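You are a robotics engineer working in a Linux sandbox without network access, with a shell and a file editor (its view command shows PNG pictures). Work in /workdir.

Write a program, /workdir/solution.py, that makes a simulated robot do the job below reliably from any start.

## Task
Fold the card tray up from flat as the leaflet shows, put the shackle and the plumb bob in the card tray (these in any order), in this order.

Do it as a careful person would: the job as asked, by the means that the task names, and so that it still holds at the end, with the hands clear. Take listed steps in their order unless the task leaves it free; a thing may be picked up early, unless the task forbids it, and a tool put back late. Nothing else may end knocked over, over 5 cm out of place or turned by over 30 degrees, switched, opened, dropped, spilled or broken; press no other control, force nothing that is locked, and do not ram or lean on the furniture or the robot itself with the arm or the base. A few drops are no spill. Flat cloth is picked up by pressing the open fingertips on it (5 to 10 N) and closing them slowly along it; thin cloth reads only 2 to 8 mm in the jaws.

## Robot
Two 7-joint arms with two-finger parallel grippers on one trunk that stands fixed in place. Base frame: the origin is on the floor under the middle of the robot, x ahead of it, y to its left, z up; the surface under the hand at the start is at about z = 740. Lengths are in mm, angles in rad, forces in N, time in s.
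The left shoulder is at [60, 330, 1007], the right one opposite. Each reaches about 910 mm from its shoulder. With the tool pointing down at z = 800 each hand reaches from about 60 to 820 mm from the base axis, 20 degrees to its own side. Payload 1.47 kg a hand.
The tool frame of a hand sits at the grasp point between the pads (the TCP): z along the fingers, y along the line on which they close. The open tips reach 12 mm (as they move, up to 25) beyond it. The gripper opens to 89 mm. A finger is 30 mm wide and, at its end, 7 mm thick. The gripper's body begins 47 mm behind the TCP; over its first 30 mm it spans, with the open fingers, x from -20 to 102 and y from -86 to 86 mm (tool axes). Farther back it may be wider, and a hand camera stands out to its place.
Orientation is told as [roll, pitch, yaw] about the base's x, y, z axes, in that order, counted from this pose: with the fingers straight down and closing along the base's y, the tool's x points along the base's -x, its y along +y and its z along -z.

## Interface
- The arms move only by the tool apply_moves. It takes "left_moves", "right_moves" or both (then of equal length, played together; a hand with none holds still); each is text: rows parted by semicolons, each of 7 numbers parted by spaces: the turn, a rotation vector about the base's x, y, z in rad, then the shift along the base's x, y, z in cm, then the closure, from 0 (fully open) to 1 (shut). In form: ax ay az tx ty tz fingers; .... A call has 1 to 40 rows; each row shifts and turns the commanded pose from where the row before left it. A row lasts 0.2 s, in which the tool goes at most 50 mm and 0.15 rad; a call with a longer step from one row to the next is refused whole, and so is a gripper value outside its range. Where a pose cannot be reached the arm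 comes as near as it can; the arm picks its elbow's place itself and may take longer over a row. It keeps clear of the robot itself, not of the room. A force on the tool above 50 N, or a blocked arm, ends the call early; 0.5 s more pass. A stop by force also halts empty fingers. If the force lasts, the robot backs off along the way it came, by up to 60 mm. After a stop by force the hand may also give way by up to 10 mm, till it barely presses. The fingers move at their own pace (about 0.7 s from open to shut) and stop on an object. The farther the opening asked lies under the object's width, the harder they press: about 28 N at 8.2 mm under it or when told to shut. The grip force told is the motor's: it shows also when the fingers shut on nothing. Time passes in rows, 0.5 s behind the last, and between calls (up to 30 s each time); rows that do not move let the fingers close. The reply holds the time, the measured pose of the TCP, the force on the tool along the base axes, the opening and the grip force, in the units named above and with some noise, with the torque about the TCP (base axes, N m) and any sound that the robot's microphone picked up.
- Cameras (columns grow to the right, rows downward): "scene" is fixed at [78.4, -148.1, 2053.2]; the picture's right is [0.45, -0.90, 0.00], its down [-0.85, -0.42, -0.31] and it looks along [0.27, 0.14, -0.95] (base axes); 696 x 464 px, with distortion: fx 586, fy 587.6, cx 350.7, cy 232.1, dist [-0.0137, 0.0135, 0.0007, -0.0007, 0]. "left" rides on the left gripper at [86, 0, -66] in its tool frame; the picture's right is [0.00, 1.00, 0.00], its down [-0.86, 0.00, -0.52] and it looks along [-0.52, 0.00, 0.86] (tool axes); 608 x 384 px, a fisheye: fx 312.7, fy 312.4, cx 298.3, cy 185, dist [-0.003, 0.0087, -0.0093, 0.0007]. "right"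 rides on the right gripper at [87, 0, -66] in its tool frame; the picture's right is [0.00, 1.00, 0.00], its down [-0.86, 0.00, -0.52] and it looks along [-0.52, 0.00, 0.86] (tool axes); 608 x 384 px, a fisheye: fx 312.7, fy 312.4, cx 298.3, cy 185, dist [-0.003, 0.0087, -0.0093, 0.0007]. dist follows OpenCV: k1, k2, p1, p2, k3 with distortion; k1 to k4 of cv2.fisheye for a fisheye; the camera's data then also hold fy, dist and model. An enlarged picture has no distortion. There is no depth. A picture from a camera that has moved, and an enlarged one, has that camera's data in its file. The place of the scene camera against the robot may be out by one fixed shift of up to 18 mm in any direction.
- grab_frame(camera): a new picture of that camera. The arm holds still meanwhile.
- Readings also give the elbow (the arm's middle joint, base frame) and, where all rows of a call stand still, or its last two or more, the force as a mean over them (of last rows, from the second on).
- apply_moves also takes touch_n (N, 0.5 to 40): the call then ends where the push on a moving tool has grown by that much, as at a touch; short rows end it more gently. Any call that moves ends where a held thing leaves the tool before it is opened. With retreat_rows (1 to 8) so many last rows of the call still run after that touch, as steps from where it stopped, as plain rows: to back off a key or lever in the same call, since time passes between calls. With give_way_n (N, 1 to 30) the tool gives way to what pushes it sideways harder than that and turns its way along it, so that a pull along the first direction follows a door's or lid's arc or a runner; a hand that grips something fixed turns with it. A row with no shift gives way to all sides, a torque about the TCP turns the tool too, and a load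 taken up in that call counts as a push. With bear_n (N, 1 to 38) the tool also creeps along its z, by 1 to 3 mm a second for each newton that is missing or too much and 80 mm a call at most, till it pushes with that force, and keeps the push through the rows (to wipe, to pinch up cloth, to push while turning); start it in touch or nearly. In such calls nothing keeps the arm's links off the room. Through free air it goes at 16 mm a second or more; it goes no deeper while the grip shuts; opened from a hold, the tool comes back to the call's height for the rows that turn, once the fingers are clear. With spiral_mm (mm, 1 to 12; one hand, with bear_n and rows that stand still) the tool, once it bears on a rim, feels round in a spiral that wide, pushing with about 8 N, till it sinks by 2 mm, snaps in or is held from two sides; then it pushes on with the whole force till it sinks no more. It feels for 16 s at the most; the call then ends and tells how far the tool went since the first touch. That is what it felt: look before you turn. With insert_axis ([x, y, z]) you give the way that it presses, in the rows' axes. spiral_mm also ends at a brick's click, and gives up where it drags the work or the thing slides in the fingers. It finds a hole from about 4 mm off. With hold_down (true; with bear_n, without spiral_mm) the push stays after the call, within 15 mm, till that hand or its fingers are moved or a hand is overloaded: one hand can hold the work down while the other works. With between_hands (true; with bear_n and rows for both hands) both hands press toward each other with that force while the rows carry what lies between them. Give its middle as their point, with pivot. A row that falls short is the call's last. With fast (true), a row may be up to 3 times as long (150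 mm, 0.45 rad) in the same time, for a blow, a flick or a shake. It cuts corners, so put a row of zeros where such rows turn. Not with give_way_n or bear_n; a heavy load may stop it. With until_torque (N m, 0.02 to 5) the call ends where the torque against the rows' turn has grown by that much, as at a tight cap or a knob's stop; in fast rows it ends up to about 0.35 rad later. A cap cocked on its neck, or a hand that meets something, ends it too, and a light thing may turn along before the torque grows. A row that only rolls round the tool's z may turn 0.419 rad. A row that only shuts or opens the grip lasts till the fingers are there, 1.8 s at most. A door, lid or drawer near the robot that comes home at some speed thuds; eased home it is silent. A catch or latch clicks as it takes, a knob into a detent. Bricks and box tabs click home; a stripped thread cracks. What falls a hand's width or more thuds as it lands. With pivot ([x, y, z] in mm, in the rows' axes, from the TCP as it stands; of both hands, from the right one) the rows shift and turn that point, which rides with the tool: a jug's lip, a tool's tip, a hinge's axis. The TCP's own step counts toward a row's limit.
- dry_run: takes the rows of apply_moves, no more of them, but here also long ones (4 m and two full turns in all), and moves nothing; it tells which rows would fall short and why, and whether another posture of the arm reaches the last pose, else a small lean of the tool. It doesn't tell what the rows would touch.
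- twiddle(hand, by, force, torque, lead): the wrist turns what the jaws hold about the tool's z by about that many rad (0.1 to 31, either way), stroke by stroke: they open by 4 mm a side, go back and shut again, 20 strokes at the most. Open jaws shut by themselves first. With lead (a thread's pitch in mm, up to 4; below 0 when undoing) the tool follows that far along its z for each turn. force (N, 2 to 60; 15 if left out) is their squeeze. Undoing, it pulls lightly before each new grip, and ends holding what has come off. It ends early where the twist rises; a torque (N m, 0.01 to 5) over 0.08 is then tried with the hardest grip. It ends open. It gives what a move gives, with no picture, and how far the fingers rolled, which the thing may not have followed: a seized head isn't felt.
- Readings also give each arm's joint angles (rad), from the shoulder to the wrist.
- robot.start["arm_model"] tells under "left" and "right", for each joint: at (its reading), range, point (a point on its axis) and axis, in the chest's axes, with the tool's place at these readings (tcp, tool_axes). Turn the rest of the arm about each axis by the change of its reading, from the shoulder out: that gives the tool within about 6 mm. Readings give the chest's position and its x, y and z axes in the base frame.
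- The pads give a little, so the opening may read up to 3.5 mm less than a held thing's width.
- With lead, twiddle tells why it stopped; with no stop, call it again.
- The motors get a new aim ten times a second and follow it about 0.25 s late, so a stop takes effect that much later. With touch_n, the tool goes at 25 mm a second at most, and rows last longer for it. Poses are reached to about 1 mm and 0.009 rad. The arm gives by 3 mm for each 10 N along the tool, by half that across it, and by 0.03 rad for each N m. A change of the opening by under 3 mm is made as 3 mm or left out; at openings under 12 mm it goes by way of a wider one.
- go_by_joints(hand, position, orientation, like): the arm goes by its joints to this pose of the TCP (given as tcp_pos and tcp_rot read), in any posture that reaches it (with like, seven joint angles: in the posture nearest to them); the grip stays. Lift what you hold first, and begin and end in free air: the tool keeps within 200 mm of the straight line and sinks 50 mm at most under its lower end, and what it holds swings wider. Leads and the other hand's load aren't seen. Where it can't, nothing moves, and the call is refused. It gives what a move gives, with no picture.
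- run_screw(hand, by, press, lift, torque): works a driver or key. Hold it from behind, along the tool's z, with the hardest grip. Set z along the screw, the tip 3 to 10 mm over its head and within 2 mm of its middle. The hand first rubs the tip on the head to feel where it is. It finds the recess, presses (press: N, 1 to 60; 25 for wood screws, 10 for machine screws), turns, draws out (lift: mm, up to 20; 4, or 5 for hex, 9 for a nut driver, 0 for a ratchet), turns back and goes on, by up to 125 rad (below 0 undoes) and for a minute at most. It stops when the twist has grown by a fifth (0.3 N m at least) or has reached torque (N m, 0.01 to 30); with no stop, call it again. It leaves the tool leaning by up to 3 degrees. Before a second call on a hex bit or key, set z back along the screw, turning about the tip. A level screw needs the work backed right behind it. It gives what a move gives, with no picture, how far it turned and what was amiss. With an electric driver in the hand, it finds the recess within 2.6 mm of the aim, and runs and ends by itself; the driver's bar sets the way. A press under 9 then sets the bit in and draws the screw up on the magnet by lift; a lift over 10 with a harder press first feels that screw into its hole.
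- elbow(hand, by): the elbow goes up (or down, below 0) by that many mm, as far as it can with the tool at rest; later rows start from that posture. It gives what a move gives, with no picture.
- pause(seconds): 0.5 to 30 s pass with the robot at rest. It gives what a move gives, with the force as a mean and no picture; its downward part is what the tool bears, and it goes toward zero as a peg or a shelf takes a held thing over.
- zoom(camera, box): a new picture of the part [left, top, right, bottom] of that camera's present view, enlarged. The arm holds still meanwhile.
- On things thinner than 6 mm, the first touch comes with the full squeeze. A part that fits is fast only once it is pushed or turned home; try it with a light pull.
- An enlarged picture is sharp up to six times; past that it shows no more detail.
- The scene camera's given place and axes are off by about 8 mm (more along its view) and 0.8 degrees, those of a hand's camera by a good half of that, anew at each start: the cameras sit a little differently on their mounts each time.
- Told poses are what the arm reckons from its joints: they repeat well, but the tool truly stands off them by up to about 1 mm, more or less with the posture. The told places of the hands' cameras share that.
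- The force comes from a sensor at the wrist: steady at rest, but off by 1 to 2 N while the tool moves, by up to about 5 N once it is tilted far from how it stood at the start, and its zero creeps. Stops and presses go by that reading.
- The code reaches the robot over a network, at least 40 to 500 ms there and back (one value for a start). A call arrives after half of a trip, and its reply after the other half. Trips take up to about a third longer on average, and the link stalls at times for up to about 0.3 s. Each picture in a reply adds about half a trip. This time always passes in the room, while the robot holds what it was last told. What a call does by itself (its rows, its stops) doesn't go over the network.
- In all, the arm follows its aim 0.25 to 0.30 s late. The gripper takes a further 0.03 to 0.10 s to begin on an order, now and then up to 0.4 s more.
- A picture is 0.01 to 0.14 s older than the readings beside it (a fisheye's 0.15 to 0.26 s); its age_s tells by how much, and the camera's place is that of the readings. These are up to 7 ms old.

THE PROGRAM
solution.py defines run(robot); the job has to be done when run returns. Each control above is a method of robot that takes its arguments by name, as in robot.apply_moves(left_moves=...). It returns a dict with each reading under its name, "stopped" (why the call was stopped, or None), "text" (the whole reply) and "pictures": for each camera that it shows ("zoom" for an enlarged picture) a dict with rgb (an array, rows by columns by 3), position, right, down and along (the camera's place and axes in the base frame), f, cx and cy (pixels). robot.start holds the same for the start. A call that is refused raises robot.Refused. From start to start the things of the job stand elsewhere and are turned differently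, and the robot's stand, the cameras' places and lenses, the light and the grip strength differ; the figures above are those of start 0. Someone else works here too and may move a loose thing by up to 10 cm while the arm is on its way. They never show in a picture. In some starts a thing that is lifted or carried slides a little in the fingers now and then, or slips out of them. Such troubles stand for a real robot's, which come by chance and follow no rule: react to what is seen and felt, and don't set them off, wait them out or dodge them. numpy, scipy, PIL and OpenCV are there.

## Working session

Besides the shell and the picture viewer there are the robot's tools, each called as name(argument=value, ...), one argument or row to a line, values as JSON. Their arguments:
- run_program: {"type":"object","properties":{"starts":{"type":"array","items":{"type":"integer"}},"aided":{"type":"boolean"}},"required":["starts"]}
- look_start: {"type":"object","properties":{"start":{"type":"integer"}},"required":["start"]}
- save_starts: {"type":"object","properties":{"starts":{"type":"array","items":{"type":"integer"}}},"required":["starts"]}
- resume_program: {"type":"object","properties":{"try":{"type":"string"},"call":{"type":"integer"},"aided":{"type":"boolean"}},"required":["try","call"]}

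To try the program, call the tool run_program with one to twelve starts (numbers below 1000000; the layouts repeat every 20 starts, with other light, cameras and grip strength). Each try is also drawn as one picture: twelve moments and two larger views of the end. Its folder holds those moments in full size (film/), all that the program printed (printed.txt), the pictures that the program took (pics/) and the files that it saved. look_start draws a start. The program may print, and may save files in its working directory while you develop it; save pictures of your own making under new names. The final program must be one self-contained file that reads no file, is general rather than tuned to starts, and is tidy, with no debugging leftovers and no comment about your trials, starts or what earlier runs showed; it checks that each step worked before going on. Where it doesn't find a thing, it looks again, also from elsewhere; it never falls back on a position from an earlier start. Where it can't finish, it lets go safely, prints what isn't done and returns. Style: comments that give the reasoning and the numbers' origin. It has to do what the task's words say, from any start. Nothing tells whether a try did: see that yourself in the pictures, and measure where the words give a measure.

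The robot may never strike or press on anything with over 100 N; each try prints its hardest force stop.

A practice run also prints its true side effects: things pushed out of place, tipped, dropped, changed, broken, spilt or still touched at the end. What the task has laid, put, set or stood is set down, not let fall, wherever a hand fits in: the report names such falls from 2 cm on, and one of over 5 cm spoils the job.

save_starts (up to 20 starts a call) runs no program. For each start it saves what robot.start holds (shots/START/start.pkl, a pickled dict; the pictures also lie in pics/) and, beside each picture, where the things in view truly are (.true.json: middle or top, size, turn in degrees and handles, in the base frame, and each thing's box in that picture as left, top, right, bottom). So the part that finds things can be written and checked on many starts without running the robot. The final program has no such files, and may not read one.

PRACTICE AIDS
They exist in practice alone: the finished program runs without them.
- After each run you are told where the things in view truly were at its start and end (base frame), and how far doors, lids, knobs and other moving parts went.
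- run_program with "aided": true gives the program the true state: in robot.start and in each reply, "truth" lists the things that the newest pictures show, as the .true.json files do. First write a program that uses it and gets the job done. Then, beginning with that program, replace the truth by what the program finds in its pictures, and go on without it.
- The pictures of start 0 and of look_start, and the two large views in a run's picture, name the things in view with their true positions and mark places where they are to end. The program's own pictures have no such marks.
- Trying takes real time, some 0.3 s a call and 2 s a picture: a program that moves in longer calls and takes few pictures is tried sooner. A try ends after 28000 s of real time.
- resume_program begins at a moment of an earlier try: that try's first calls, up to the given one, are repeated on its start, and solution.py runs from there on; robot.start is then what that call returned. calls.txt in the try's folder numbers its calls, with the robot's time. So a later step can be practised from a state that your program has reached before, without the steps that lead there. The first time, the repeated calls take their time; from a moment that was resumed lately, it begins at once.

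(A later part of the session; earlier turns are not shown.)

run_program(
  starts=[212,216,200,201,204,209],
)

```text
start 212: the program ran to its end; ended at 1066 s after 484 calls; force stops 2, the hardest at 50 N; side effects: none; picture: runs/067_start212/film.png
truly, at the start (base frame, mm): card tray middle [402.0, 146.0, 741.0], turned -49.0 degrees; shackle middle [398.0, -118.0, 759.0], turned 21.0 degrees; card tray inside top [405.0, 149.0, 743.0], turned -49.0 degrees; plumb bob middle [438.0, -219.0, 761.0], turned 101.0 degrees; goods board middle [418.0, -168.0, 744.0], turned 21.0 degrees; card tray left back ear middle [390.0, 281.0, 741.0], turned to 0.0 degrees (shut 90.0, open 0.0); card tray left outer wall middle [328.0, 231.0, 741.0], turned to 0.0 degrees (shut 90.0, open 0.0); card tray back wall middle [463.0, 199.0, 741.0], turned to -0.0 degrees (shut 90.0, open 0.0); card tray left wall top middle [310.0, 252.0, 741.0], turned to -0.0 degrees (shut 90.0, open 0.0); card tray left inner wall middle [293.0, 272.0, 741.0], turned to -0.0 degrees (shut 90.0, open 0.0); card tray left front ear middle [270.0, 177.0, 741.0], turned to -0.0 degrees (shut 90.0, open 0.0); leaflet middle [663.0, 239.0, 873.0], turned -78.0 degrees; card tray front wall middle [341.0, 94.0, 741.0], turned to -0.0 degrees (shut 90.0, open 0.0); card tray right back ear middle [533.0, 115.0, 741.0], turned to -0.0 degrees (shut 90.0, open 0.0); card tray right front ear middle [413.0, 12.0, 741.0], turned to -0.0 degrees (shut 90.0, open 0.0); card tray right outer wall middle [475.0, 61.0, 741.0], turned to 0.0 degrees (shut 90.0, open 0.0)
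truly, at the end (base frame, mm): card tray middle [402.0, 192.0, 741.0], turned 89.0 degrees; shackle middle [403.0, 167.0, 752.0], turned -90.0 degrees; card tray inside top [398.0, 192.0, 743.0], turned 89.0 degrees; plumb bob middle [402.0, 229.0, 755.0], turned 0.0 degrees; card tray left wall top middle [402.0, 107.0, 789.0], turned to 92.4 degrees (shut 90.0, open 0.0); card tray left front ear middle [434.0, 107.0, 764.0], turned to 89.5 degrees (shut 90.0, open 0.0); card tray left outer wall middle [402.0, 103.0, 766.0], turned to 89.4 degrees (shut 90.0, open 0.0); card tray left inner wall middle [402.0, 111.0, 766.0], turned to 86.7 degrees (shut 90.0, open 0.0); card tray left back ear middle [369.0, 107.0, 764.0], turned to 89.5 degrees (shut 90.0, open 0.0); card tray front wall middle [459.0, 191.0, 766.0], turned to 89.4 degrees (shut 90.0, open 0.0); card tray back wall middle [346.0, 193.0, 766.0], turned to 89.4 degrees (shut 90.0, open 0.0); card tray right wall top middle [403.0, 277.0, 789.0], turned to 90.8 degrees (shut 90.0, open 0.0); card tray right inner wall middle [403.0, 273.0, 766.0], turned to 88.3 degrees (shut 90.0, open 0.0); card tray right front ear middle [436.0, 277.0, 764.0], turned to 89.5 degrees (shut 90.0, open 0.0); card tray right outer wall middle [403.0, 281.0, 766.0], turned to 89.4 degrees (shut 90.0, open 0.0); card tray right back ear middle [371.0, 277.0, 764.0], turned to 89.5 degrees (shut 90.0, open 0.0)
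truly, parts that move: card tray left back ear turns from 90 (shut) to 0 (open) degrees: 0 at the start, -76.1 to 157 on the way, 89.5 at the end; card tray left outer wall turns from 90 (shut) to 0 (open) degrees: 0 at the start, -0.1 to 91.3 on the way, 89.4 at the end; card tray back wall turns from 90 (shut) to 0 (open) degrees: -0 at the start, -0 to 159.7 on the way, 89.4 at the end; card tray left wall top turns from 90 (shut) to 0 (open) degrees: -0 at the start, -0 to 98 on the way, 92.4 at the end; card tray left inner wall turns from 90 (shut) to 0 (open) degrees: -0 at the start, -0 to 110 on the way, 86.7 at the end; card tray left front ear turns from 90 (shut) to 0 (open) degrees: -0 at the start, -76.9 to 158.5 on the way, 89.5 at the end; card tray front wall turns from 90 (shut) to 0 (open) degrees: -0 at the start, -0 to 160.1 on the way, 89.4 at the end; card tray right back ear turns from 90 (shut) to 0 (open) degrees: -0 at the start, -76.1 to 161 on the way, 89.5 at the end
Broken off: stopped in row 3 (left hand): the force on the tool passed its limit at 50 N (the readings are from after the stop); the commanded pose is now the measured one
Broken off: stopped in row 2 (left hand): the force on the tool passed its limit at 50 N (the readings are from after the stop); the commanded pose is now the measured one

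start 216: the program ran to its end; ended at 823 s after 434 calls; force stops 0; side effects: none; picture: runs/067_start216/film.png
truly, at the start (base frame, mm): card tray middle [415.0, 184.0, 741.0], turned 40.0 degrees; shackle middle [430.0, -184.0, 759.0], turned -155.0 degrees; card tray inside top [413.0, 188.0, 743.0], turned 40.0 degrees; plumb bob middle [384.0, -85.0, 761.0], turned -75.0 degrees; card tray right outer wall middle [501.0, 257.0, 741.0], turned to 0.0 degrees (shut 90.0, open 0.0); card tray right wall top middle [522.0, 275.0, 741.0], turned to -0.0 degrees (shut 90.0, open 0.0); card tray right inner wall middle [543.0, 292.0, 741.0], turned to -0.0 degrees (shut 90.0, open 0.0); card tray right front ear middle [550.0, 195.0, 741.0], turned to -0.0 degrees (shut 90.0, open 0.0); card tray right back ear middle [448.0, 316.0, 741.0], turned to -0.0 degrees (shut 90.0, open 0.0); card tray front wall middle [467.0, 123.0, 741.0], turned to -0.0 degrees (shut 90.0, open 0.0); card tray back wall middle [363.0, 246.0, 741.0], turned to -0.0 degrees (shut 90.0, open 0.0); leaflet middle [676.0, 98.0, 873.0], turned -101.0 degrees; goods board middle [407.0, -135.0, 744.0], turned -155.0 degrees; card tray left outer wall middle [329.0, 112.0, 741.0], turned to 0.0 degrees (shut 90.0, open 0.0); card tray left front ear middle [383.0, 53.0, 741.0], turned to -0.0 degrees (shut 90.0, open 0.0); card tray left back ear middle [281.0, 174.0, 741.0], turned to 0.0 degrees (shut 90.0, open 0.0)
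truly, at the end (base frame, mm): card tray middle [358.0, 219.0, 741.0], turned -90.0 degrees; shackle middle [362.0, 245.0, 752.0], turned 89.0 degrees; card tray inside top [362.0, 219.0, 743.0], turned -90.0 degrees; plumb bob middle [362.0, 182.0, 755.0], turned 179.0 degrees; card tray right wall top middle [357.0, 134.0, 789.0], turned to 92.5 degrees (shut 90.0, open 0.0); card tray right back ear middle [389.0, 134.0, 764.0], turned to 89.5 degrees (shut 90.0, open 0.0); card tray right outer wall middle [357.0, 131.0, 766.0], turned to 89.4 degrees (shut 90.0, open 0.0); card tray right inner wall middle [357.0, 138.0, 766.0], turned to 86.7 degrees (shut 90.0, open 0.0); card tray right front ear middle [325.0, 135.0, 764.0], turned to 89.5 degrees (shut 90.0, open 0.0); card tray back wall middle [415.0, 219.0, 766.0], turned to 89.4 degrees (shut 90.0, open 0.0); card tray front wall middle [301.0, 220.0, 766.0], turned to 89.4 degrees (shut 90.0, open 0.0); card tray left wall top middle [359.0, 305.0, 789.0], turned to 90.9 degrees (shut 90.0, open 0.0); card tray left inner wall middle [359.0, 301.0, 766.0], turned to 88.3 degrees (shut 90.0, open 0.0); card tray left back ear middle [391.0, 304.0, 764.0], turned to 89.5 degrees (shut 90.0, open 0.0); card tray left outer wall middle [359.0, 308.0, 766.0], turned to 89.4 degrees (shut 90.0, open 0.0); card tray left front ear middle [326.0, 305.0, 764.0], turned to 89.5 degrees (shut 90.0, open 0.0)
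truly, parts that move: card tray right outer wall turns from 90 (shut) to 0 (open) degrees: 0 at the start, -0.1 to 91.3 on the way, 89.4 at the end; card tray right wall top turns from 90 (shut) to 0 (open) degrees: -0 at the start, -0 to 98.2 on the way, 92.5 at the end; card tray right inner wall turns from 90 (shut) to 0 (open) degrees: -0 at the start, -0 to 100.8 on the way, 86.7 at the end; card tray right front ear turns from 90 (shut) to 0 (open) degrees: -0 at the start, -76.7 to 157.6 on the way, 89.5 at the end; card tray right back ear turns from 90 (shut) to 0 (open) degrees: -0 at the start, -77 to 158 on the way, 89.5 at the end; card tray front wall turns from 90 (shut) to 0 (open) degrees: -0 at the start, -0 to 160.1 on the way, 89.4 at the end; card tray back wall turns from 90 (shut) to 0 (open) degrees: -0 at the start, -0 to 160.2 on the way, 89.4 at the end; card tray left outer wall turns from 90 (shut) to 0 (open) degrees: 0 at the start, -0.1 to 91.3 on the way, 89.4 at the end

start 200: the program ran to its end; ended at 915 s after 465 calls; force stops 1, the hardest at 50 N; side effects: none; picture: runs/067_start200/film.png
truly, at the start (base frame, mm): card tray middle [467.0, 109.0, 741.0], turned 45.0 degrees; shackle middle [475.0, -165.0, 759.0], turned -52.0 degrees; card tray inside top [464.0, 112.0, 743.0], turned 45.0 degrees; plumb bob middle [388.0, -231.0, 761.0], turned 28.0 degrees; card tray back wall middle [410.0, 166.0, 741.0], turned to -0.0 degrees (shut 90.0, open 0.0); card tray right back ear middle [489.0, 242.0, 741.0], turned to -0.0 degrees (shut 90.0, open 0.0); card tray right outer wall middle [547.0, 189.0, 741.0], turned to 0.0 degrees (shut 90.0, open 0.0); card tray right wall top middle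 [566.0, 208.0, 741.0], turned to -0.0 degrees (shut 90.0, open 0.0); card tray front wall middle [524.0, 52.0, 741.0], turned to -0.0 degrees (shut 90.0, open 0.0); goods board middle [432.0, -198.0, 744.0], turned -52.0 degrees; card tray right inner wall middle [585.0, 227.0, 741.0], turned to -0.0 degrees (shut 90.0, open 0.0); card tray right front ear middle [601.0, 130.0, 741.0], turned to -0.0 degrees (shut 90.0, open 0.0); card tray left back ear middle [334.0, 88.0, 741.0], turned to 0.0 degrees (shut 90.0, open 0.0); card tray left outer wall middle [388.0, 30.0, 741.0], turned to 0.0 degrees (shut 90.0, open 0.0); card tray left wall top middle [368.0, 10.0, 741.0], turned to -0.0 degrees (shut 90.0, open 0.0); card tray left front ear middle [446.0, -24.0, 741.0], turned to -0.0 degrees (shut 90.0, open 0.0)
truly, at the end (base frame, mm): card tray middle [442.0, 170.0, 741.0], turned -86.0 degrees; shackle middle [444.0, 144.0, 752.0], turned -85.0 degrees; card tray inside top [446.0, 170.0, 743.0], turned -86.0 degrees; plumb bob middle [439.0, 208.0, 755.0], turned 4.0 degrees; card tray right wall top middle [449.0, 85.0, 789.0], turned to 92.4 degrees (shut 90.0, open 0.0); card tray right back ear middle [481.0, 88.0, 764.0], turned to 89.5 degrees (shut 90.0, open 0.0); card tray right outer wall middle [449.0, 82.0, 766.0], turned to 89.4 degrees (shut 90.0, open 0.0); card tray right inner wall middle [448.0, 89.0, 766.0], turned to 86.7 degrees (shut 90.0, open 0.0); card tray right front ear middle [416.0, 83.0, 764.0], turned to 89.5 degrees (shut 90.0, open 0.0); card tray back wall middle [499.0, 174.0, 766.0], turned to 89.4 degrees (shut 90.0, open 0.0); card tray front wall middle [385.0, 166.0, 766.0], turned to 89.4 degrees (shut 90.0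, open 0.0); card tray left wall top middle [436.0, 255.0, 789.0], turned to 90.6 degrees (shut 90.0, open 0.0); card tray left inner wall middle [436.0, 251.0, 766.0], turned to 88.6 degrees (shut 90.0, open 0.0); card tray left back ear middle [468.0, 257.0, 764.0], turned to 89.5 degrees (shut 90.0, open 0.0); card tray left outer wall middle [435.0, 258.0, 766.0], turned to 89.4 degrees (shut 90.0, open 0.0); card tray left front ear middle [403.0, 252.0, 764.0], turned to 89.5 degrees (shut 90.0, open 0.0)
truly, parts that move: card tray back wall turns from 90 (shut) to 0 (open) degrees: -0 at the start, -0 to 160.1 on the way, 89.4 at the end; card tray right back ear turns from 90 (shut) to 0 (open) degrees: -0 at the start, -76.6 to 156.3 on the way, 89.5 at the end; card tray right outer wall turns from 90 (shut) to 0 (open) degrees: 0 at the start, -0.1 to 90.9 on the way, 89.4 at the end; card tray right wall top turns from 90 (shut) to 0 (open) degrees: -0 at the start, -0 to 98.4 on the way, 92.4 at the end; card tray front wall turns from 90 (shut) to 0 (open) degrees: -0 at the start, -0 to 159.8 on the way, 89.4 at the end; card tray right inner wall turns from 90 (shut) to 0 (open) degrees: -0 at the start, -0 to 110 on the way, 86.7 at the end; card tray right front ear turns from 90 (shut) to 0 (open) degrees: -0 at the start, -76.1 to 156.2 on the way, 89.5 at the end; card tray left back ear turns from 90 (shut) to 0 (open) degrees: 0 at the start, -76.6 to 158.4 on the way, 89.5 at the end
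Broken off: stopped in row 18 (left hand): the force on the tool passed its limit at 50 N (the readings are from after the stop); the commanded pose is now the measured one

start 201: the program ran to its end; ended at 854 s after 423 calls; force stops 0; side effects: none; picture: runs/067_start201/film.png
truly, at the start (base frame, mm): card tray middle [533.0, 151.0, 741.0], turned 149.0 degrees; shackle middle [468.0, -138.0, 759.0], turned 2.0 degrees; card tray inside top [531.0, 148.0, 743.0], turned 149.0 degrees; plumb bob middle [472.0, -247.0, 761.0], turned 82.0 degrees; goods board middle [470.0, -192.0, 744.0], turned 2.0 degrees; card tray right outer wall middle [436.0, 209.0, 741.0], turned to 0.0 degrees (shut 90.0, open 0.0); card tray right wall top middle [413.0, 223.0, 741.0], turned to -0.0 degrees (shut 90.0, open 0.0); card tray right inner wall middle [390.0, 237.0, 741.0], turned to -0.0 degrees (shut 90.0, open 0.0); card tray right back ear middle [398.0, 139.0, 741.0], turned to -0.0 degrees (shut 90.0, open 0.0); card tray right front ear middle [480.0, 275.0, 741.0], turned to -0.0 degrees (shut 90.0, open 0.0); card tray left back ear middle [586.0, 27.0, 741.0], turned to 0.0 degrees (shut 90.0, open 0.0); card tray back wall middle [492.0, 82.0, 741.0], turned to -0.0 degrees (shut 90.0, open 0.0); card tray front wall middle [574.0, 221.0, 741.0], turned to -0.0 degrees (shut 90.0, open 0.0); card tray left outer wall middle [630.0, 94.0, 741.0], turned to 0.0 degrees (shut 90.0, open 0.0); card tray left wall top middle [653.0, 80.0, 741.0], turned to -0.0 degrees (shut 90.0, open 0.0); card tray left front ear middle [668.0, 163.0, 741.0], turned to -0.0 degrees (shut 90.0, open 0.0)
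truly, at the end (base frame, mm): card tray middle [440.0, 158.0, 741.0], turned -86.0 degrees; shackle middle [442.0, 133.0, 752.0], turned -86.0 degrees; card tray inside top [444.0, 158.0, 743.0], turned -86.0 degrees; plumb bob middle [440.0, 196.0, 755.0], turned 4.0 degrees; card tray right wall top middle [446.0, 73.0, 789.0], turned to 92.4 degrees (shut 90.0, open 0.0); card tray right back ear middle [478.0, 75.0, 764.0], turned to 89.5 degrees (shut 90.0, open 0.0); card tray right outer wall middle [446.0, 69.0, 766.0], turned to 89.4 degrees (shut 90.0, open 0.0); card tray right inner wall middle [445.0, 76.0, 766.0], turned to 86.7 degrees (shut 90.0, open 0.0); card tray right front ear middle [414.0, 70.0, 764.0], turned to 89.5 degrees (shut 90.0, open 0.0); card tray back wall middle [496.0, 162.0, 766.0], turned to 89.4 degrees (shut 90.0, open 0.0); card tray front wall middle [383.0, 154.0, 766.0], turned to 89.4 degrees (shut 90.0, open 0.0); card tray left wall top middle [434.0, 243.0, 789.0], turned to 90.9 degrees (shut 90.0, open 0.0); card tray left inner wall middle [434.0, 239.0, 766.0], turned to 88.3 degrees (shut 90.0, open 0.0); card tray left back ear middle [466.0, 245.0, 764.0], turned to 89.5 degrees (shut 90.0, open 0.0); card tray left outer wall middle [433.0, 246.0, 766.0], turned to 89.4 degrees (shut 90.0, open 0.0); card tray left front ear middle [401.0, 240.0, 764.0], turned to 89.5 degrees (shut 90.0, open 0.0)
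truly, parts that move: card tray right outer wall turns from 90 (shut) to 0 (open) degrees: 0 at the start, 0 to 90.8 on the way, 89.4 at the end; card tray right wall top turns from 90 (shut) to 0 (open) degrees: -0 at the start, -0 to 99.1 on the way, 92.4 at the end; card tray right inner wall turns from 90 (shut) to 0 (open) degrees: -0 at the start, -0 to 109.9 on the way, 86.7 at the end; card tray right back ear turns from 90 (shut) to 0 (open) degrees: -0 at the start, -77 to 155.4 on the way, 89.5 at the end; card tray right front ear turns from 90 (shut) to 0 (open) degrees: -0 at the start, -76.4 to 157.9 on the way, 89.5 at the end; card tray left back ear turns from 90 (shut) to 0 (open) degrees: 0 at the start, -77 to 161.1 on the way, 89.5 at the end; card tray back wall turns from 90 (shut) to 0 (open) degrees: -0 at the start, -0 to 160.2 on the way, 89.4 at the end; card tray front wall turns from 90 (shut) to 0 (open) degrees: -0 at the start, -0 to 160 on the way, 89.4 at the end

start 204: the program ran to its end; ended at 890 s after 451 calls; force stops 3, the hardest at 59 N; side effects: none; picture: runs/067_start204/film.png
truly, at the start (base frame, mm): card tray middle [434.0, 123.0, 741.0], turned 94.0 degrees; shackle middle [490.0, -125.0, 759.0], turned 20.0 degrees; card tray inside top [430.0, 123.0, 743.0], turned 94.0 degrees; plumb bob middle [529.0, -227.0, 761.0], turned 100.0 degrees; card tray right outer wall middle [426.0, 236.0, 741.0], turned to 0.0 degrees (shut 90.0, open 0.0); card tray right wall top middle [424.0, 263.0, 741.0], turned to -0.0 degrees (shut 90.0, open 0.0); card tray right inner wall middle [422.0, 290.0, 741.0], turned to -0.0 degrees (shut 90.0, open 0.0); card tray right front ear middle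 [505.0, 238.0, 741.0], turned to -0.0 degrees (shut 90.0, open 0.0); card tray right back ear middle [347.0, 227.0, 741.0], turned to -0.0 degrees (shut 90.0, open 0.0); leaflet middle [654.0, 265.0, 873.0], turned -85.0 degrees; card tray front wall middle [515.0, 129.0, 741.0], turned to -0.0 degrees (shut 90.0, open 0.0); goods board middle [509.0, -175.0, 744.0], turned 20.0 degrees; card tray back wall middle [354.0, 118.0, 741.0], turned to -0.0 degrees (shut 90.0, open 0.0); card tray left inner wall middle [446.0, -43.0, 741.0], turned to -0.0 degrees (shut 90.0, open 0.0); card tray left wall top middle [444.0, -16.0, 741.0], turned to -0.0 degrees (shut 90.0, open 0.0); card tray left outer wall middle [442.0, 11.0, 741.0], turned to 0.0 degrees (shut 90.0, open 0.0)
truly, at the end (base frame, mm): card tray middle [391.0, 156.0, 741.0], turned -90.0 degrees; shackle middle [490.0, -125.0, 759.0], turned 20.0 degrees; card tray inside top [395.0, 156.0, 743.0], turned -90.0 degrees; plumb bob middle [529.0, -227.0, 761.0], turned 100.0 degrees; card tray right inner wall middle [392.0, 64.0, 789.0], turned to 62.6 degrees (shut 90.0, open 0.0); card tray right wall top middle [392.0, 40.0, 783.0], turned to 56.8 degrees (shut 90.0, open 0.0); card tray right back ear middle [424.0, 70.0, 765.0], turned to 86.8 degrees (shut 90.0, open 0.0); card tray right outer wall middle [392.0, 53.0, 761.0], turned to 52.3 degrees (shut 90.0, open 0.0); card tray right front ear middle [359.0, 70.0, 765.0], turned to 86.8 degrees (shut 90.0, open 0.0); card tray back wall middle [448.0, 156.0, 766.0], turned to 89.2 degrees (shut 90.0, open 0.0); card tray front wall middle [335.0, 156.0, 766.0], turned to 89.2 degrees (shut 90.0, open 0.0); card tray left wall top middle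 [391.0, 241.0, 789.0], turned to 90.8 degrees (shut 90.0, open 0.0); card tray left inner wall middle [391.0, 238.0, 766.0], turned to 88.4 degrees (shut 90.0, open 0.0); card tray left back ear middle [423.0, 241.0, 765.0], turned to 89.5 degrees (shut 90.0, open 0.0); card tray left outer wall middle [391.0, 245.0, 766.0], turned to 89.4 degrees (shut 90.0, open 0.0); card tray left front ear middle [359.0, 241.0, 765.0], turned to 89.5 degrees (shut 90.0, open 0.0)
truly, parts that move: card tray right outer wall turns from 90 (shut) to 0 (open) degrees: 0 at the start, -0.1 to 91.1 on the way, 52.3 at the end; card tray right wall top turns from 90 (shut) to 0 (open) degrees: -0 at the start, -0 to 98.5 on the way, 56.8 at the end; card tray right inner wall turns from 90 (shut) to 0 (open) degrees: -0 at the start, -0 to 110.9 on the way, 62.6 at the end; card tray right front ear turns from 90 (shut) to 0 (open) degrees: -0 at the start, -75.9 to 158.8 on the way, 86.8 at the end; card tray right back ear turns from 90 (shut) to 0 (open) degrees: -0 at the start, -76.5 to 156.4 on the way, 86.8 at the end; card tray front wall turns from 90 (shut) to 0 (open) degrees: -0 at the start, -0 to 159.9 on the way, 89.2 at the end; card tray back wall turns from 90 (shut) to 0 (open) degrees: -0 at the start, -0 to 159.9 on the way, 89.2 at the end; card tray left inner wall turns from 90 (shut) to 0 (open) degrees: -0 at the start, -0 to 109.7 on the way, 88.4 at the end
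Broken off: stopped in row 5 (left hand): the force on the tool passed its limit at 50 N (the readings are from after the stop); the commanded pose is now the measured one
Broken off: stopped in row 7 (right hand): the force on the tool passed its limit at 59 N (the readings are from after the stop); the commanded pose is now the measured one
Broken off: stopped in row 7 (right hand): the force on the tool passed its limit at 55 N (the readings are from after the stop); the commanded pose is now the measured one
Not done: the tray is not folded, the shackle is not in the tray, the plumb bob is not in the tray (the tabs do not click into their slots).

start 209: the program ran to its end; ended at 868 s after 437 calls; force stops 0; side effects: none; picture: runs/067_start209/film.png
truly, at the start (base frame, mm): card tray middle [429.0, 146.0, 741.0], turned -65.0 degrees; shackle middle [445.0, -250.0, 759.0], turned 172.0 degrees; card tray inside top [433.0, 148.0, 743.0], turned -65.0 degrees; plumb bob middle [460.0, -142.0, 761.0], turned -108.0 degrees; goods board middle [453.0, -196.0, 744.0], turned 172.0 degrees; card tray back wall middle [502.0, 180.0, 741.0], turned to -0.0 degrees (shut 90.0, open 0.0); card tray left outer wall middle [382.0, 248.0, 741.0], turned to 0.0 degrees (shut 90.0, open 0.0); card tray front wall middle [356.0, 112.0, 741.0], turned to -0.0 degrees (shut 90.0, open 0.0); card tray left back ear middle [455.0, 279.0, 741.0], turned to 0.0 degrees (shut 90.0, open 0.0); card tray left wall top middle [371.0, 273.0, 741.0], turned to -0.0 degrees (shut 90.0, open 0.0); card tray left front ear middle [311.0, 212.0, 741.0], turned to -0.0 degrees (shut 90.0, open 0.0); card tray left inner wall middle [359.0, 297.0, 741.0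], turned to -0.0 degrees (shut 90.0, open 0.0); card tray right outer wall middle [476.0, 44.0, 741.0], turned to 0.0 degrees (shut 90.0, open 0.0); card tray right inner wall middle [499.0, -5.0, 741.0], turned to -0.0 degrees (shut 90.0, open 0.0); card tray right back ear middle [547.0, 80.0, 741.0], turned to -0.0 degrees (shut 90.0, open 0.0); card tray right front ear middle [403.0, 14.0, 741.0], turned to -0.0 degrees (shut 90.0, open 0.0)
truly, at the end (base frame, mm): card tray middle [440.0, 153.0, 741.0], turned 94.0 degrees; shackle middle [443.0, 179.0, 752.0], turned 95.0 degrees; card tray inside top [436.0, 153.0, 743.0], turned 94.0 degrees; plumb bob middle [449.0, 114.0, 755.0], turned -176.0 degrees; card tray left wall top middle [446.0, 68.0, 789.0], turned to 92.4 degrees (shut 90.0, open 0.0); card tray left front ear middle [478.0, 70.0, 764.0], turned to 89.5 degrees (shut 90.0, open 0.0); card tray left outer wall middle [446.0, 65.0, 766.0], turned to 89.4 degrees (shut 90.0, open 0.0); card tray left inner wall middle [446.0, 72.0, 766.0], turned to 86.8 degrees (shut 90.0, open 0.0); card tray left back ear middle [414.0, 66.0, 764.0], turned to 89.5 degrees (shut 90.0, open 0.0); card tray front wall middle [497.0, 157.0, 766.0], turned to 89.4 degrees (shut 90.0, open 0.0); card tray back wall middle [383.0, 149.0, 766.0], turned to 89.4 degrees (shut 90.0, open 0.0); card tray right wall top middle [434.0, 238.0, 789.0], turned to 91.1 degrees (shut 90.0, open 0.0); card tray right inner wall middle [434.0, 234.0, 766.0], turned to 88.0 degrees (shut 90.0, open 0.0); card tray right front ear middle [466.0, 240.0, 764.0], turned to 89.5 degrees (shut 90.0, open 0.0); card tray right outer wall middle [434.0, 241.0, 766.0], turned to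 89.4 degrees (shut 90.0, open 0.0); card tray right back ear middle [402.0, 235.0, 764.0], turned to 89.5 degrees (shut 90.0, open 0.0)
truly, parts that move: card tray back wall turns from 90 (shut) to 0 (open) degrees: -0 at the start, -0.4 to 160.1 on the way, 89.4 at the end; card tray left outer wall turns from 90 (shut) to 0 (open) degrees: 0 at the start, -0.1 to 91 on the way, 89.4 at the end; card tray front wall turns from 90 (shut) to 0 (open) degrees: -0 at the start, -0 to 160.2 on the way, 89.4 at the end; card tray left back ear turns from 90 (shut) to 0 (open) degrees: 0 at the start, -77.2 to 157.8 on the way, 89.5 at the end; card tray left wall top turns from 90 (shut) to 0 (open) degrees: -0 at the start, -0 to 98.4 on the way, 92.4 at the end; card tray left front ear turns from 90 (shut) to 0 (open) degrees: -0 at the start, -77.2 to 155.7 on the way, 89.5 at the end; card tray left inner wall turns from 90 (shut) to 0 (open) degrees: -0 at the start, -0 to 101.3 on the way, 86.8 at the end; card tray right outer wall turns from 90 (shut) to 0 (open) degrees: 0 at the start, -0.1 to 90.9 on the way, 89.4 at the end
```

View /workdir/runs/067_start204/film.png

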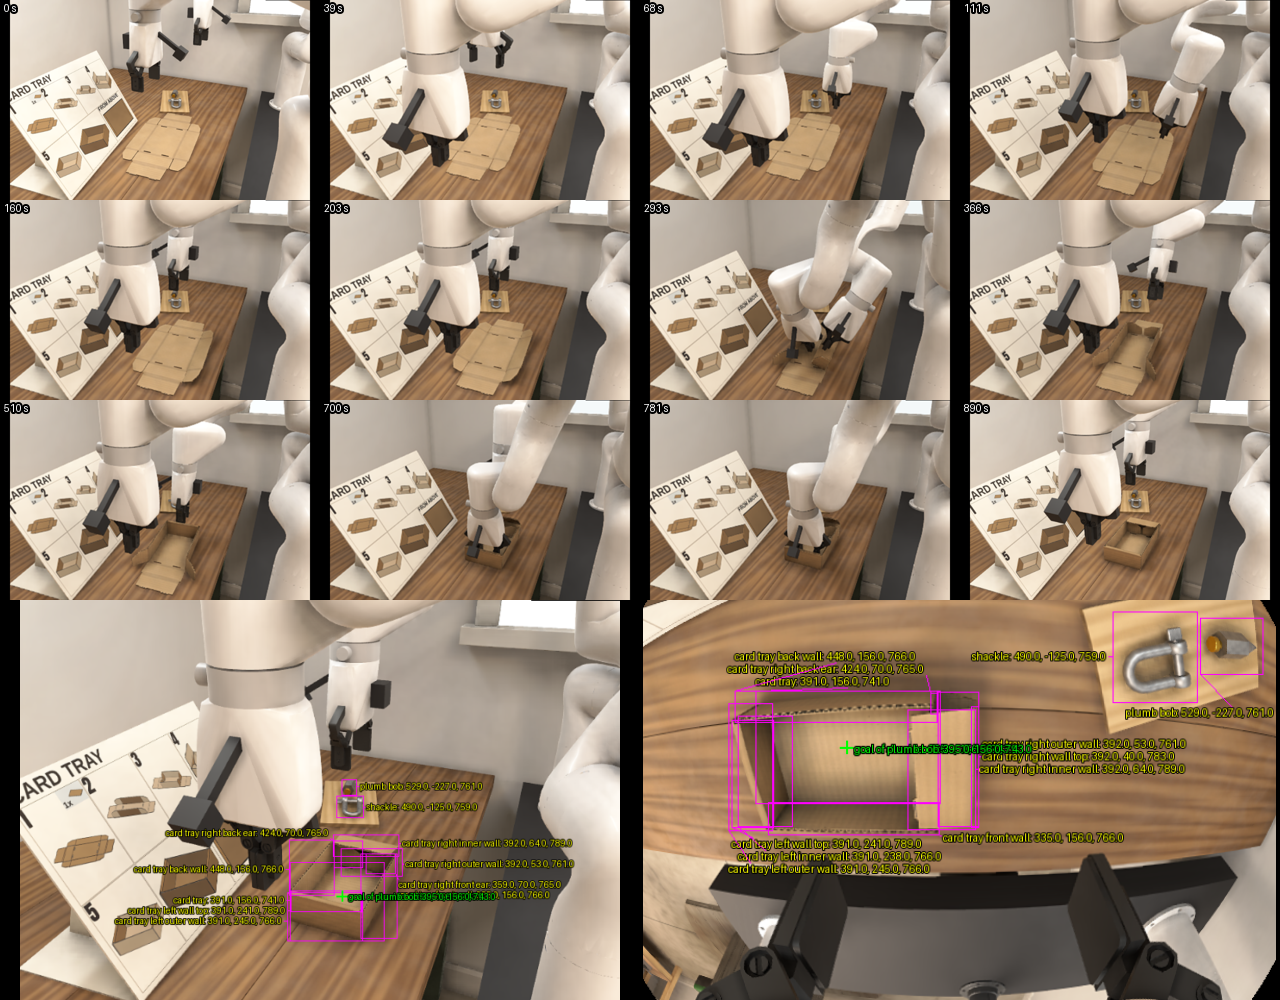

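```bash
cd /workdir && ls runs/067_start204 runs/067_start204/film; ls runs/067_start204/pics | wc -l; cat runs/067_start204/printed.txt; sed -n 300,460p runs/067_start204/calls.txt | cut -c1-150; cat dev/spy.py dev/edges.py dev/mkstate.py dev/r3.py dev/lg.py dev/pf.py
```

```text
runs/067_start204:
calls.txt
film
film.png
pics
printed.txt
solution.py

runs/067_start204/film:
00_0s.png
01_39s.png
02_68s.png
03_111s.png
04_160s.png
05_203s.png
06_293s.png
07_366s.png
08_510s.png
09_700s.png
10_781s.png
11_890s.png
92
Broken off: stopped in row 5 (left hand): the force on the tool passed its limit at 50 N (the readings are from after the stop); the commanded pose is now the measured one
Broken off: stopped in row 7 (right hand): the force on the tool passed its limit at 59 N (the readings are from after the stop); the commanded pose is now the measured one
Broken off: stopped in row 7 (right hand): the force on the tool passed its limit at 55 N (the readings are from after the stop); the commanded pose is now the measured one
Not done: the tray is not folded, the shackle is not in the tray, the plumb bob is not in the tray (the tabs do not click into their slots).
300 607.4 s apply_moves
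301 608.9 s apply_moves
302 610.6 s apply_moves
303 612.5 s apply_moves
304 614.2 s apply_moves
305 615.7 s apply_moves
306 617.3 s apply_moves
307 619.4 s apply_moves
308 620.9 s apply_moves
309 622.0 s apply_moves
310 623.1 s apply_moves
311 624.4 s apply_moves
312 625.8 s apply_moves
313 627.0 s apply_moves
314 629.3 s apply_moves
315 636.2 s apply_moves
316 640.2 s apply_moves
317 641.5 s apply_moves
318 642.6 s apply_moves
319 644.3 s apply_moves
320 646.8 s apply_moves
321 648.3 s apply_moves
322 650.3 s go_by_joints
323 651.5 s pause
324 651.7 s grab_frame
325 653.3 s go_by_joints
326 654.5 s pause
327 654.6 s grab_frame
328 659.5 s apply_moves
329 661.0 s apply_moves
330 662.3 s apply_moves
331 664.0 s apply_moves
332 665.5 s apply_moves
333 667.1 s apply_moves
334 669.0 s apply_moves
335 670.3 s apply_moves
336 675.6 s apply_moves
337 678.7 s apply_moves
338 680.0 s apply_moves
339 684.0 s apply_moves
340 686.7 s apply_moves
341 688.2 s apply_moves
342 689.8 s apply_moves
343 691.5 s apply_moves
344 693.4 s apply_moves
345 695.1 s apply_moves
346 696.7 s apply_moves
347 698.4 s apply_moves
348 699.5 s apply_moves
349 701.6 s apply_moves
350 704.2 s apply_moves
351 705.7 s apply_moves
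352 707.2 s go_by_joints
353 708.4 s pause
354 708.5 s grab_frame
355 710.1 s go_by_joints
356 711.4 s pause
357 711.5 s grab_frame
358 716.4 s apply_moves
359 717.9 s apply_moves
360 719.2 s apply_moves
361 720.9 s apply_moves
362 722.4 s apply_moves
363 724.4 s apply_moves
364 725.7 s apply_moves
365 731.0 s apply_moves
366 734.1 s apply_moves
367 735.4 s apply_moves
368 739.3 s apply_moves
369 741.3 s apply_moves
370 743.0 s apply_moves
371 744.9 s apply_moves
372 746.0 s apply_moves
373 748.1 s apply_moves
374 750.6 s apply_moves
375 752.2 s apply_moves
376 753.8 s go_by_joints
377 754.9 s pause
378 755.1 s grab_frame
379 756.7 s go_by_joints
380 757.9 s pause
381 758.0 s grab_frame
382 762.9 s apply_moves
383 764.4 s apply_moves
384 765.7 s apply_moves
385 767.4 s apply_moves
386 768.9 s apply_moves
387 770.8 s apply_moves
388 772.1 s apply_moves
389 777.4 s apply_moves
390 780.5 s apply_moves
391 781.9 s apply_moves
392 785.8 s apply_moves
393 787.9 s apply_moves
394 789.6 s apply_moves
395 791.1 s apply_moves
396 793.0 s apply_moves
397 794.1 s apply_moves
398 795.3 s apply_moves
399 797.0 s apply_moves
400 799.6 s apply_moves
401 801.3 s apply_moves
402 802.9 s go_by_joints
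403 804.1 s pause
404 804.3 s grab_frame
405 805.9 s go_by_joints
406 807.0 s pause
407 807.2 s grab_frame
408 812.1 s apply_moves
409 813.8 s apply_moves
410 815.1 s apply_moves
411 816.8 s apply_moves
412 818.3 s apply_moves
413 820.3 s apply_moves
414 821.6 s apply_moves
415 826.9 s apply_moves
416 830.2 s apply_moves
417 831.5 s apply_moves
418 835.4 s apply_moves
419 838.2 s apply_moves
420 839.7 s apply_moves
421 841.4 s apply_moves
422 843.1 s apply_moves
423 845.4 s apply_moves
424 847.1 s apply_moves
425 848.6 s apply_moves
426 850.9 s apply_moves
427 852.5 s apply_moves
428 854.5 s apply_moves
429 856.0 s apply_moves
430 857.5 s apply_moves
431 859.0 s apply_moves
432 860.5 s apply_moves
433 862.2 s apply_moves
434 864.8 s apply_moves
435 866.5 s apply_moves
436 868.4 s apply_moves
437 869.9 s apply_moves
438 871.4 s apply_moves
439 872.7 s apply_moves
440 874.0 s apply_moves
441 875.0 s apply_moves
442 876.9 s apply_moves
443 879.4 s apply_moves
444 881.0 s apply_moves
445 882.5 s go_by_joints
446 883.7 s pause
447 883.9 s grab_frame
448 885.5 s go_by_joints
449 886.8 s pause
450 886.9 s grab_frame
451 890.3 s apply_moves


import pickle, time
np.set_printoptions(precision=1,suppress=True,linewidth=200)
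class Spy:
    """logs calls, keeps truth"""
    def __init__(s,r):
        s.r=r; s.start=r.start; s.Refused=r.Refused; s.T={}; s.n=0; s.last=r.start; s.note(r.start,'start'); s.J={h:[] for h in HANDS}
    def note(s,rep,name):
        open('log.txt','a').write('=== %d %s\n'%(s.n,name)+rep.get('text','')+'\n')
        for t in rep.get('truth') or []:
            o=s.T.get(t['name'])
            if o and t['name'] in('shackle','plumb bob','leaflet','goods board','card tray') and np.linalg.norm(np.subtract(o['centre'],t['centre']))>8: open('moves.txt','a').write('%d %s %s %.0f -> %s %.0f\n'%(s.n,t['name'],o['centre'],o['yaw'],t['centre'],t['yaw']))
            s.T[t['name']]=t
        if 'left_tcp_pos' in rep: s.last=rep
        if rep.get('pictures') and name!='start':
            for k,p in rep['pictures'].items(): pickle.dump(dict(pic=p,truth=rep.get('truth'),read={k:v for k,v in s.last.items() if k not in('pictures','truth','text')}),open('pic_%03d.pkl'%s.n,'wb'))
        return rep
    def __getattr__(s,k):
        def f(**kw):
            s.n+=1; rep=s.note(getattr(s.r,k)(**kw),k)
            if 'left_tcp_pos' in rep:
                for h in HANDS: s.J[h].append(list(rep[h+'_joint angles'])+[rep[h+'_elbow'][1]])
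            return rep
        return f
    def state(s,yaw=0.):
        T=s.T; c=T['card tray']; own=c['yaw']
        a,b=[T.get('card tray %s outer wall'%e) for e in('left','right')]
        if a and b:
            d=np.array(b['pivot'])-a['pivot']; o=np.degrees(np.arctan2(d[1],d[0]))
            if abs(wrap(o-own))<1 and np.linalg.norm((np.array(b['pivot'])+a['pivot'])[:2]/2-c['centre'][:2])<1.5: own=own+wrap(o-own)/2
        flip=abs(wrap(own-90-yaw))>90
        E={1:'left' if flip else 'right',-1:'right' if flip else 'left'}; S={1:'back' if flip else 'front',-1:'front' if flip else 'back'}
        g=lambda n:T['card tray '+n]['now'] if 'card tray '+n in T else 0.
        v=np.zeros(15); v[:3]=*c['centre'][:2],wrap(own-90+180*flip-yaw)+yaw
        for k,i in WALLS.items(): v[i]=g(S[k]+' wall')
        for (k,e),i in EARS.items(): v[i]=g(E[e]+' '+S[k]+' ear')
        for e,i in FLAPS.items(): v[i]=g(E[e]+' outer wall'),g(E[e]+' wall top'),g(E[e]+' inner wall')
        return v
    def flags(s):
        J={h:np.array(s.J[h] or [[0,0,0,2,0,1,0,0]]) for h in HANDS}; s.J={h:[] for h in HANDS}
        return ' '.join(['J4<%.1f'%J['left'][:,3].max()]*int(J['left'][:,3].max()>2.9)+['elb%.0f'%J['right'][:,7].min()]*int(J['right'][:,7].min()<-335))
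    def table(s):
        T=s.T; b=T['goods board']; l=T.get('leaflet')
        lf=Frame(*(np.array(l['centre'][:2])+spin((96.5,0),l['yaw']-90)),l['yaw']+90,740) if l else Frame(800,0,0,740)
        return lf,Frame(*b['centre'][:2],b['yaw'],740)
def note(*a): open('notes.txt','a').write(' '.join(map(str,a))+'\n')
I=lambda v:','.join('%.0f'%x for x in v)
def _wrap(cls,name,after):
    f=getattr(cls,name)
    def g(self,*a,**k):
        t=time.process_time(); r=f(self,*a,**k); after(self,r,time.process_time()-t,*a,**k); return r
    setattr(cls,name,g)
SPY=[None]
def _looked(j,r,t,**k):
    S=SPY[0]; m=j.shape; o='%d look @%s W%s E%s F%s'%(S.n,I(m[:3]),I(m[3:5]),I(m[5:7]),I(m[9:12]))
    if 'card tray' in S.T:
        tr=S.state(m[2]); o+=' | err %s W%s E%s F%s'%((m-tr)[:3],I(tr[3:5]),I(tr[5:7]),I(tr[9:12]))
    note(o,S.flags())
def _surveyed(j,r,t):
    S=SPY[0]; T=j.table; o='survey edge %.0f lf %s board %s mount %s card %s'%(T.edge,I([*T.leaflet.xy,T.leaflet.yaw]),I([*T.board.xy,T.board.yaw]),j.eyes.mount,I(j.eyes.card*100))
    if S.T:
        lf,bo=S.table(); o+=' | err edge %.0f lf %.0f/%.0f board %s/%.0f'%(T.edge-EDGES[np.linalg.norm(EDGES[:,:2]-S.start['right_tcp_pos'][:2],axis=1).argmin(),2],spin(T.leaflet.xy-lf.xy,-lf.yaw)[0],wrap(T.leaflet.yaw-lf.yaw),I(T.board.xy-bo.xy),wrap(T.board.yaw-bo.yaw,180))
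    note(o)
def _thing(e,r,t,pic,kind,near,rad,z):
    S=SPY[0]; F,q=r; o='   %d %s r%d z%.0f %s q%.2f'%(S.n,kind.name,rad,z,I([*F.xy,F.yaw]),q)
    if kind.name in S.T:
        tt=S.T[kind.name]; yaw=tt['yaw']+90*(kind is KINDS[0]); o+=' | err %s/%.0f z%.0f'%(I(spin(F.xy-tt['centre'][:2],-yaw)-((0,5),(5,0))[kind is KINDS[1]]),wrap(F.yaw-yaw),tt['centre'][2])
    note(o)
_wrap(Job,'look',_looked); _wrap(Job,'survey',_surveyed); _wrap(Eyes,'find_thing',_thing)
_wrap(Eyes,'find_tray',lambda e,r,t,p,*a,**k: note('   m%d %s q%.2f %.0fs'%(len(p),I(r[0][:3]),r[1],t)) if r[1]<.7 or len(p)==1 else None)
_wrap(Loader,'lower',lambda l,r,t,d: note('   lower %.1f gap %.1f'%(r,l.arms.gap('right'))))
_wrap(Folder,'slide',lambda f,r,t,*a: note('   slide',a[1],I(a[2][0]),I(a[2][-1])))
_run=run
def run(robot):
    SPY[0]=Spy(robot); _run(SPY[0]); note('end',SPY[0].n,SPY[0].last['t'])
EDGES=np.array([[403.4, -228.3, 290], [443.2, -131.8, 330], [439.1, -304.0, 215], [492.6, -351.4, 405], [467.1, -244.3, 200], [441.8, -137.7, 220], [401.1, -355.9, 205], [543.3, -318.1, 275], [434.2, -159.2, 285], [413.7, -207.5, 230], [441.6, -139.0, 275], [488.3, -66.6, 195], [433.2, -163.4, 150], [439.6, -144.9, 270], [426.5, -179.1, 270], [485.6, -222.6, 285], [524.1, -86.4, 205], [400.5, -232.3, 250], [378.1, -101.4, 300], [434.5, -159.3, 225]])
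# usage: mkstate.py run call  -> dev/state.py, which rebuilds a Job at that moment
exec(open('dev/v0.py').read())
import base64
run=sys.argv[1]; D,P,S,E,b=setup(run); T=E.find_table(P[:9])
st=pickle.load(open('shots/%s/start.pkl'%run.split('start')[1],'rb'))
blob=dict(start={k:st[k] for k in('arm_model','chest axes','chest position')},mount=E.mount.tolist(),card=E.card.tolist(),contrast=float(E.contrast),board=[*map(float,E.board.xy),E.board.yaw],edge=float(T.edge),lf=[*map(float,T.leaflet.xy),T.leaflet.yaw])
open('dev/state.py','w').write('\nimport pickle,base64\nBLOB=pickle.loads(base64.b64decode(%r))\n'%base64.b64encode(pickle.dumps(blob))+'''
def revive(robot,shape):
    S=SPY[0]=Spy(robot); S.start=dict(robot.start,**BLOB['start']); j=Job(S); E=j.eyes
    E.mount,E.card,E.contrast,E.board=np.array(BLOB['mount']),np.array(BLOB['card']),BLOB['contrast'],Frame(*BLOB['board'],TABLE_Z)
    j.table=Table(BLOB['edge'],Frame(*BLOB['lf'],TABLE_Z),E.board); j.shape=np.array(shape,float)
    A=j.arms; A.aim['left'][3]=wrap(A.aim['left'][3]-270)+270; A.aim['right'][3]=wrap(A.aim['right'][3]+150)-150; A.aim['left'][6]=0
    return j
''')
def run(robot):
    j=revive(robot,[441,151,4,89,89,88,88,88,88,89,91,88,89,91,88]); j.folded=True
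    count=collections.Counter()
    bring=Loader.bring
    def bring2(l,kind,tray,half):
        count[kind.name]+=1; n=count[kind.name]; note('BRING',kind.name,n); A=l.arms
        if n==1:   # set it down right beside the board
            B=j.table.board
            if kind is KINDS[0]: xy=B.to_base((60+22.5+6,20,0))[:2]; yaw=B.yaw-90
            else: xy=B.to_base((-10,110+14+3,0))[:2]; yaw=B.yaw
            p=A.aim['right'].copy(); p[:2]=xy; p[3]=wrap(yaw+130,180)-130
            A.move(right=p,step=30,rest=2); l.lower(CARRY); l.release(); raise Failed('test')
        return bring(l,kind,tray,half)
    Loader.bring=bring2
    try: j.load()
    except Failed as e: print('FAILED',e)
    note('end',SPY[0].n); print(open('notes.txt').read())
import sys,re
run,a,b=sys.argv[1],int(sys.argv[2]),int(sys.argv[3])
for blk in open('runs/%s/log.txt'%run).read().split('=== ')[1:]:
    n=int(blk.split()[0])
    if not a<=n<=b or 'tcp_pos' not in blk: continue
    g=lambda k:(re.search(k+r': (.*)',blk) or [0,''])[1].replace(', ',' ')
    f=lambda h:'%s %s g%s'%(g(h+'_tcp_pos'),'['+' '.join('%.0f'%float(x) for x in (g(h+'_mean force') or g(h+'_force'))[1:-1].split())+']',g(h+'_finger_gap'))
    print(n,'L',f('left'),'R',f('right'),g('heard'),(re.search(r'stopped.{60}',blk) or [''])[0])
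import sys,re,numpy as np
for run in sys.argv[1:]:
    B=[]
    for blk in open('runs/%s/log.txt'%run).read().split('=== ')[1:]:
        if 'tcp_pos' not in blk: continue
        g=lambda k:eval((re.search(k+r': (.*)',blk) or [0,'None'])[1])
        B.append((int(blk.split()[0]),g('left_tcp_pos'),g('right_tcp_pos'),g('left_mean force') or g('left_force'),g('right_mean force') or g('right_force'),g('right_finger_gap'),g('left_finger_gap'),'passed its' in blk,g('left_ft_torque')))
    I=lambda v:' '.join('%3.0f'%x for x in v)
    for a,b in zip(B,B[1:]):
        if 797<a[2][2]<802 and a[5]<1 and a[1][2]<772 and 808<b[2][2]<825 and b[2][1]-a[2][1]>60:
            print(run[-3:],b[0],'L0',I(a[3]),'g%.1f'%a[6],'L',I(b[3]),'g%.1f'%b[6],'dL',np.round(np.subtract(b[1],a[1]),1),'R',I(b[4]),'dy %.1f z %.1f'%(b[2][1]-a[2][1],b[2][2]),'STOP'*b[7])
```

```bash
cd /workdir && cat dev/v0.py; ls runs/067_start204/pics | head -100 | tr '\n' ' '; cat runs/067_start204/pics/*327*.json; cat dev/ed.py; cat dev/r1.py dev/r2.py dev/r4.py | head -80
```

```text
import pickle,glob,sys,time,numpy as np,cv2
cv2.setNumThreads(1)
for f in('src/a_core.py','src/b_see.py','src/c_plan.py','src/d_fold.py','src/e_load.py','src/f_job.py','dev/edges.py'): exec(open(f).read())
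exec(open('dev/spy.py').read().split('def note(*a)')[0])
def load(run): return [dict(pickle.load(open(f,'rb')),n=int(f.split('pic_')[1][:-4])) for f in sorted(glob.glob('runs/%s/pic_*.pkl'%run),key=lambda f:int(f.split('pic_')[1][:-4]))]
class Tr(Spy):
    def __init__(s): s.T={}
    def see(s,d):
        for t in d['truth'] or []: s.T[t['name']]=t
def show(plans,model,shape):
    return np.vstack([np.hstack([np.uint8(p.seen*p.valid[...,None]*255),np.uint8(p.draw(model.placed(shape))*255)]) for p in plans])
def setup(run):
    D=load(run); P=[d['pic'] for d in D]; S=Tr(); [S.see(d) for d in D[:10]]; E=Eyes(); n=4+(int(run[:3])>46); b=E.find_blank(P[:n]); E.find_board(P[:n],b); b=E.calibrate(P[n:n+6],b)
    return D,P,S,E,b
000_left.json 000_left.png 000_right.json 000_right.png 000_scene.json 000_scene.png 009_right.json 009_right.png 012_right.json 012_right.png 016_right.json 016_right.png 019_right.json 019_right.png 023_right.json 023_right.png 027_right.json 027_right.png 031_right.json 031_right.png 034_right.json 034_right.png 038_right.json 038_right.png 041_right.json 041_right.png 045_right.json 045_right.png 049_right.json 049_right.png 052_right.json 052_right.png 074_right.json 074_right.png 077_right.json 077_right.png 108_right.json 108_right.png 111_right.json 111_right.png 132_right.json 132_right.png 136_right.json 136_right.png 159_right.json 159_right.png 162_right.json 162_right.png 184_right.json 184_right.png 187_right.json 187_right.png 212_right.json 212_right.png 215_right.json 215_right.png 250_right.json 250_right.png 253_right.json 253_right.png 290_right.json 290_right.png 293_right.json 293_right.png 307_right.json 307_right.png 311_right.json 311_right.png 334_right.json 334_right.png 337_right.json 337_right.png 370_right.json 370_right.png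 373_right.json 373_right.png 402_right.json 402_right.png 405_right.json 405_right.png 427_right.json 427_right.png 430_right.json 430_right.png 454_right.json 454_right.png 457_right.json 457_right.png 499_right.json 499_right.png 502_right.json 502_right.png def sub(f,a,b):
    f='/workdir/'+f; s=open(f).read(); assert s.count(a)==1,(f,a,s.count(a)); open(f,'w').write(s.replace(a,b))
def cut(f,a,b,new):
    f='/workdir/'+f; s=open(f).read(); assert s.count(a)==1,(f,a,s.count(a)); i=s.index(a); j=s.index(b,i); open(f,'w').write(s[:i]+new+s[j:])
Linkage.__init__=lambda *a:None
def run(robot):
    S=SPY[0]=Spy(robot); A=Arms(S); F=Folder(A)
    A.aim['right'][3]=wrap(A.aim['right'][3]+180)-180; A.aim['right'][6]=0
    tray=Frame(473.2,139.6,4,740)
    def finger(y, z, lean): return tray.pose((0, -y, z), END_YAW, (0, -lean), side=(0, 1), back=TIP)
    def rep(tag):
        st=S.state(4); print(tag,st[:3],'E',I(st[5:7]),'F',I(st[9:12]),'f',I(A.force('right')),'L',I(A.force('left')),A.gap('left'),A.reading['left_tcp_pos'])
    wipe = ((120, 40, 24), (100, 44, 24), (92, 52, 24), (88, 57, 24), (84, 57, 22), (81, 55, 18),(79, 52, 14), (77, 50, 10), (76, 47, 6), (76, 45, 4))
    try:
        A.move(right=[finger(*at) for at in wipe[:3]],step=6); rep('a')
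        for at in wipe[3:]:
            A.move(right=finger(*at),step=6); rep(at)
    except Failed as e: print(e)
    rep('end')
Linkage.__init__=lambda *a:None
def run(robot):
    S=SPY[0]=Spy(robot); A=Arms(S); F=Folder(A)
    A.aim['left'][3]=wrap(A.aim['left'][3]-270)+270; A.aim['left'][6]=44
    tray=Frame(447,147,6,740)
    def pad(x, z, lean=8): return tray.pose((x, 0, z), LEFT_YAW, (lean, 0), 44, side=(1, 0))
    def swung(angle, squeeze):
        radius = 2 * WALL_HINGE + WALL - 0.5 - squeeze
        return pad(radius * cos(angle) - WALL_HINGE, floor + radius * sin(angle), 8 + 0.3 * angle)
    floor=0.5; extra=-0.5
    print(A.aim['left'], swung(15,10+extra))
    A.aim['left']=swung(15,10+extra)
    def rep(tag): r=A.reading; print(tag,r['t'],'R',r['right_tcp_pos'],r['right_force'],r.get('right_mean force'),'L',r['left_force'],r.get('left_mean force'))
    try:
        A.move(left=A.aim['left'],rest=30); rep('still')
        A.move(left=[swung(angle, by + extra) for angle, by in ((25, 10), (35, 9), (45, 8), (55, 7), (66, 7))], step=12, rest=3); rep('swing')
        for i in range(3): A.move(left=A.aim['left'],rest=30); rep('still')
    except Failed as e: print(e); rep('stop')
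def run(robot):
    j=revive(robot,[441,151,4,89,89,88,88,88,88,89,91,88,89,91,88]); A=j.arms; S=SPY[0]
    A.aim['right'][6]=67; pose=changed(A.aim['right'],2); at=Frame(531,-274,222,740)
    def rep(t):
        s=S.T.get('shackle'); print(t,A.reading['right_tcp_pos'],A.force('right'),A.gap('right'),s and (s['centre'],s['yaw']))
    j.grab(); rep('0')
    shift = max((0, 36), (0, -36), key=lambda point: j.table.off_board(np.r_[at.xy, at.yaw], [point]))
    for f in (0,.25,.4,.55,.7,.85,1):
        A.move(right=pose+np.r_[spin(shift,at.yaw)*f,np.zeros(5)],step=5,rest=2); j.grab(); rep(f)cat: 'runs/067_start204/pics/*327*.json': No such file or directory
```

save_starts(
  starts=[204,212,200,159],
)

```text
shots/204: start.pkl, pics/000_scene.true.json, pics/000_right.true.json, pics/000_left.true.json
shots/212: start.pkl, pics/000_scene.true.json, pics/000_right.true.json, pics/000_left.true.json
shots/200: start.pkl, pics/000_scene.true.json, pics/000_right.true.json, pics/000_left.true.json
shots/159: start.pkl, pics/000_scene.true.json, pics/000_right.true.json, pics/000_left.true.json
```

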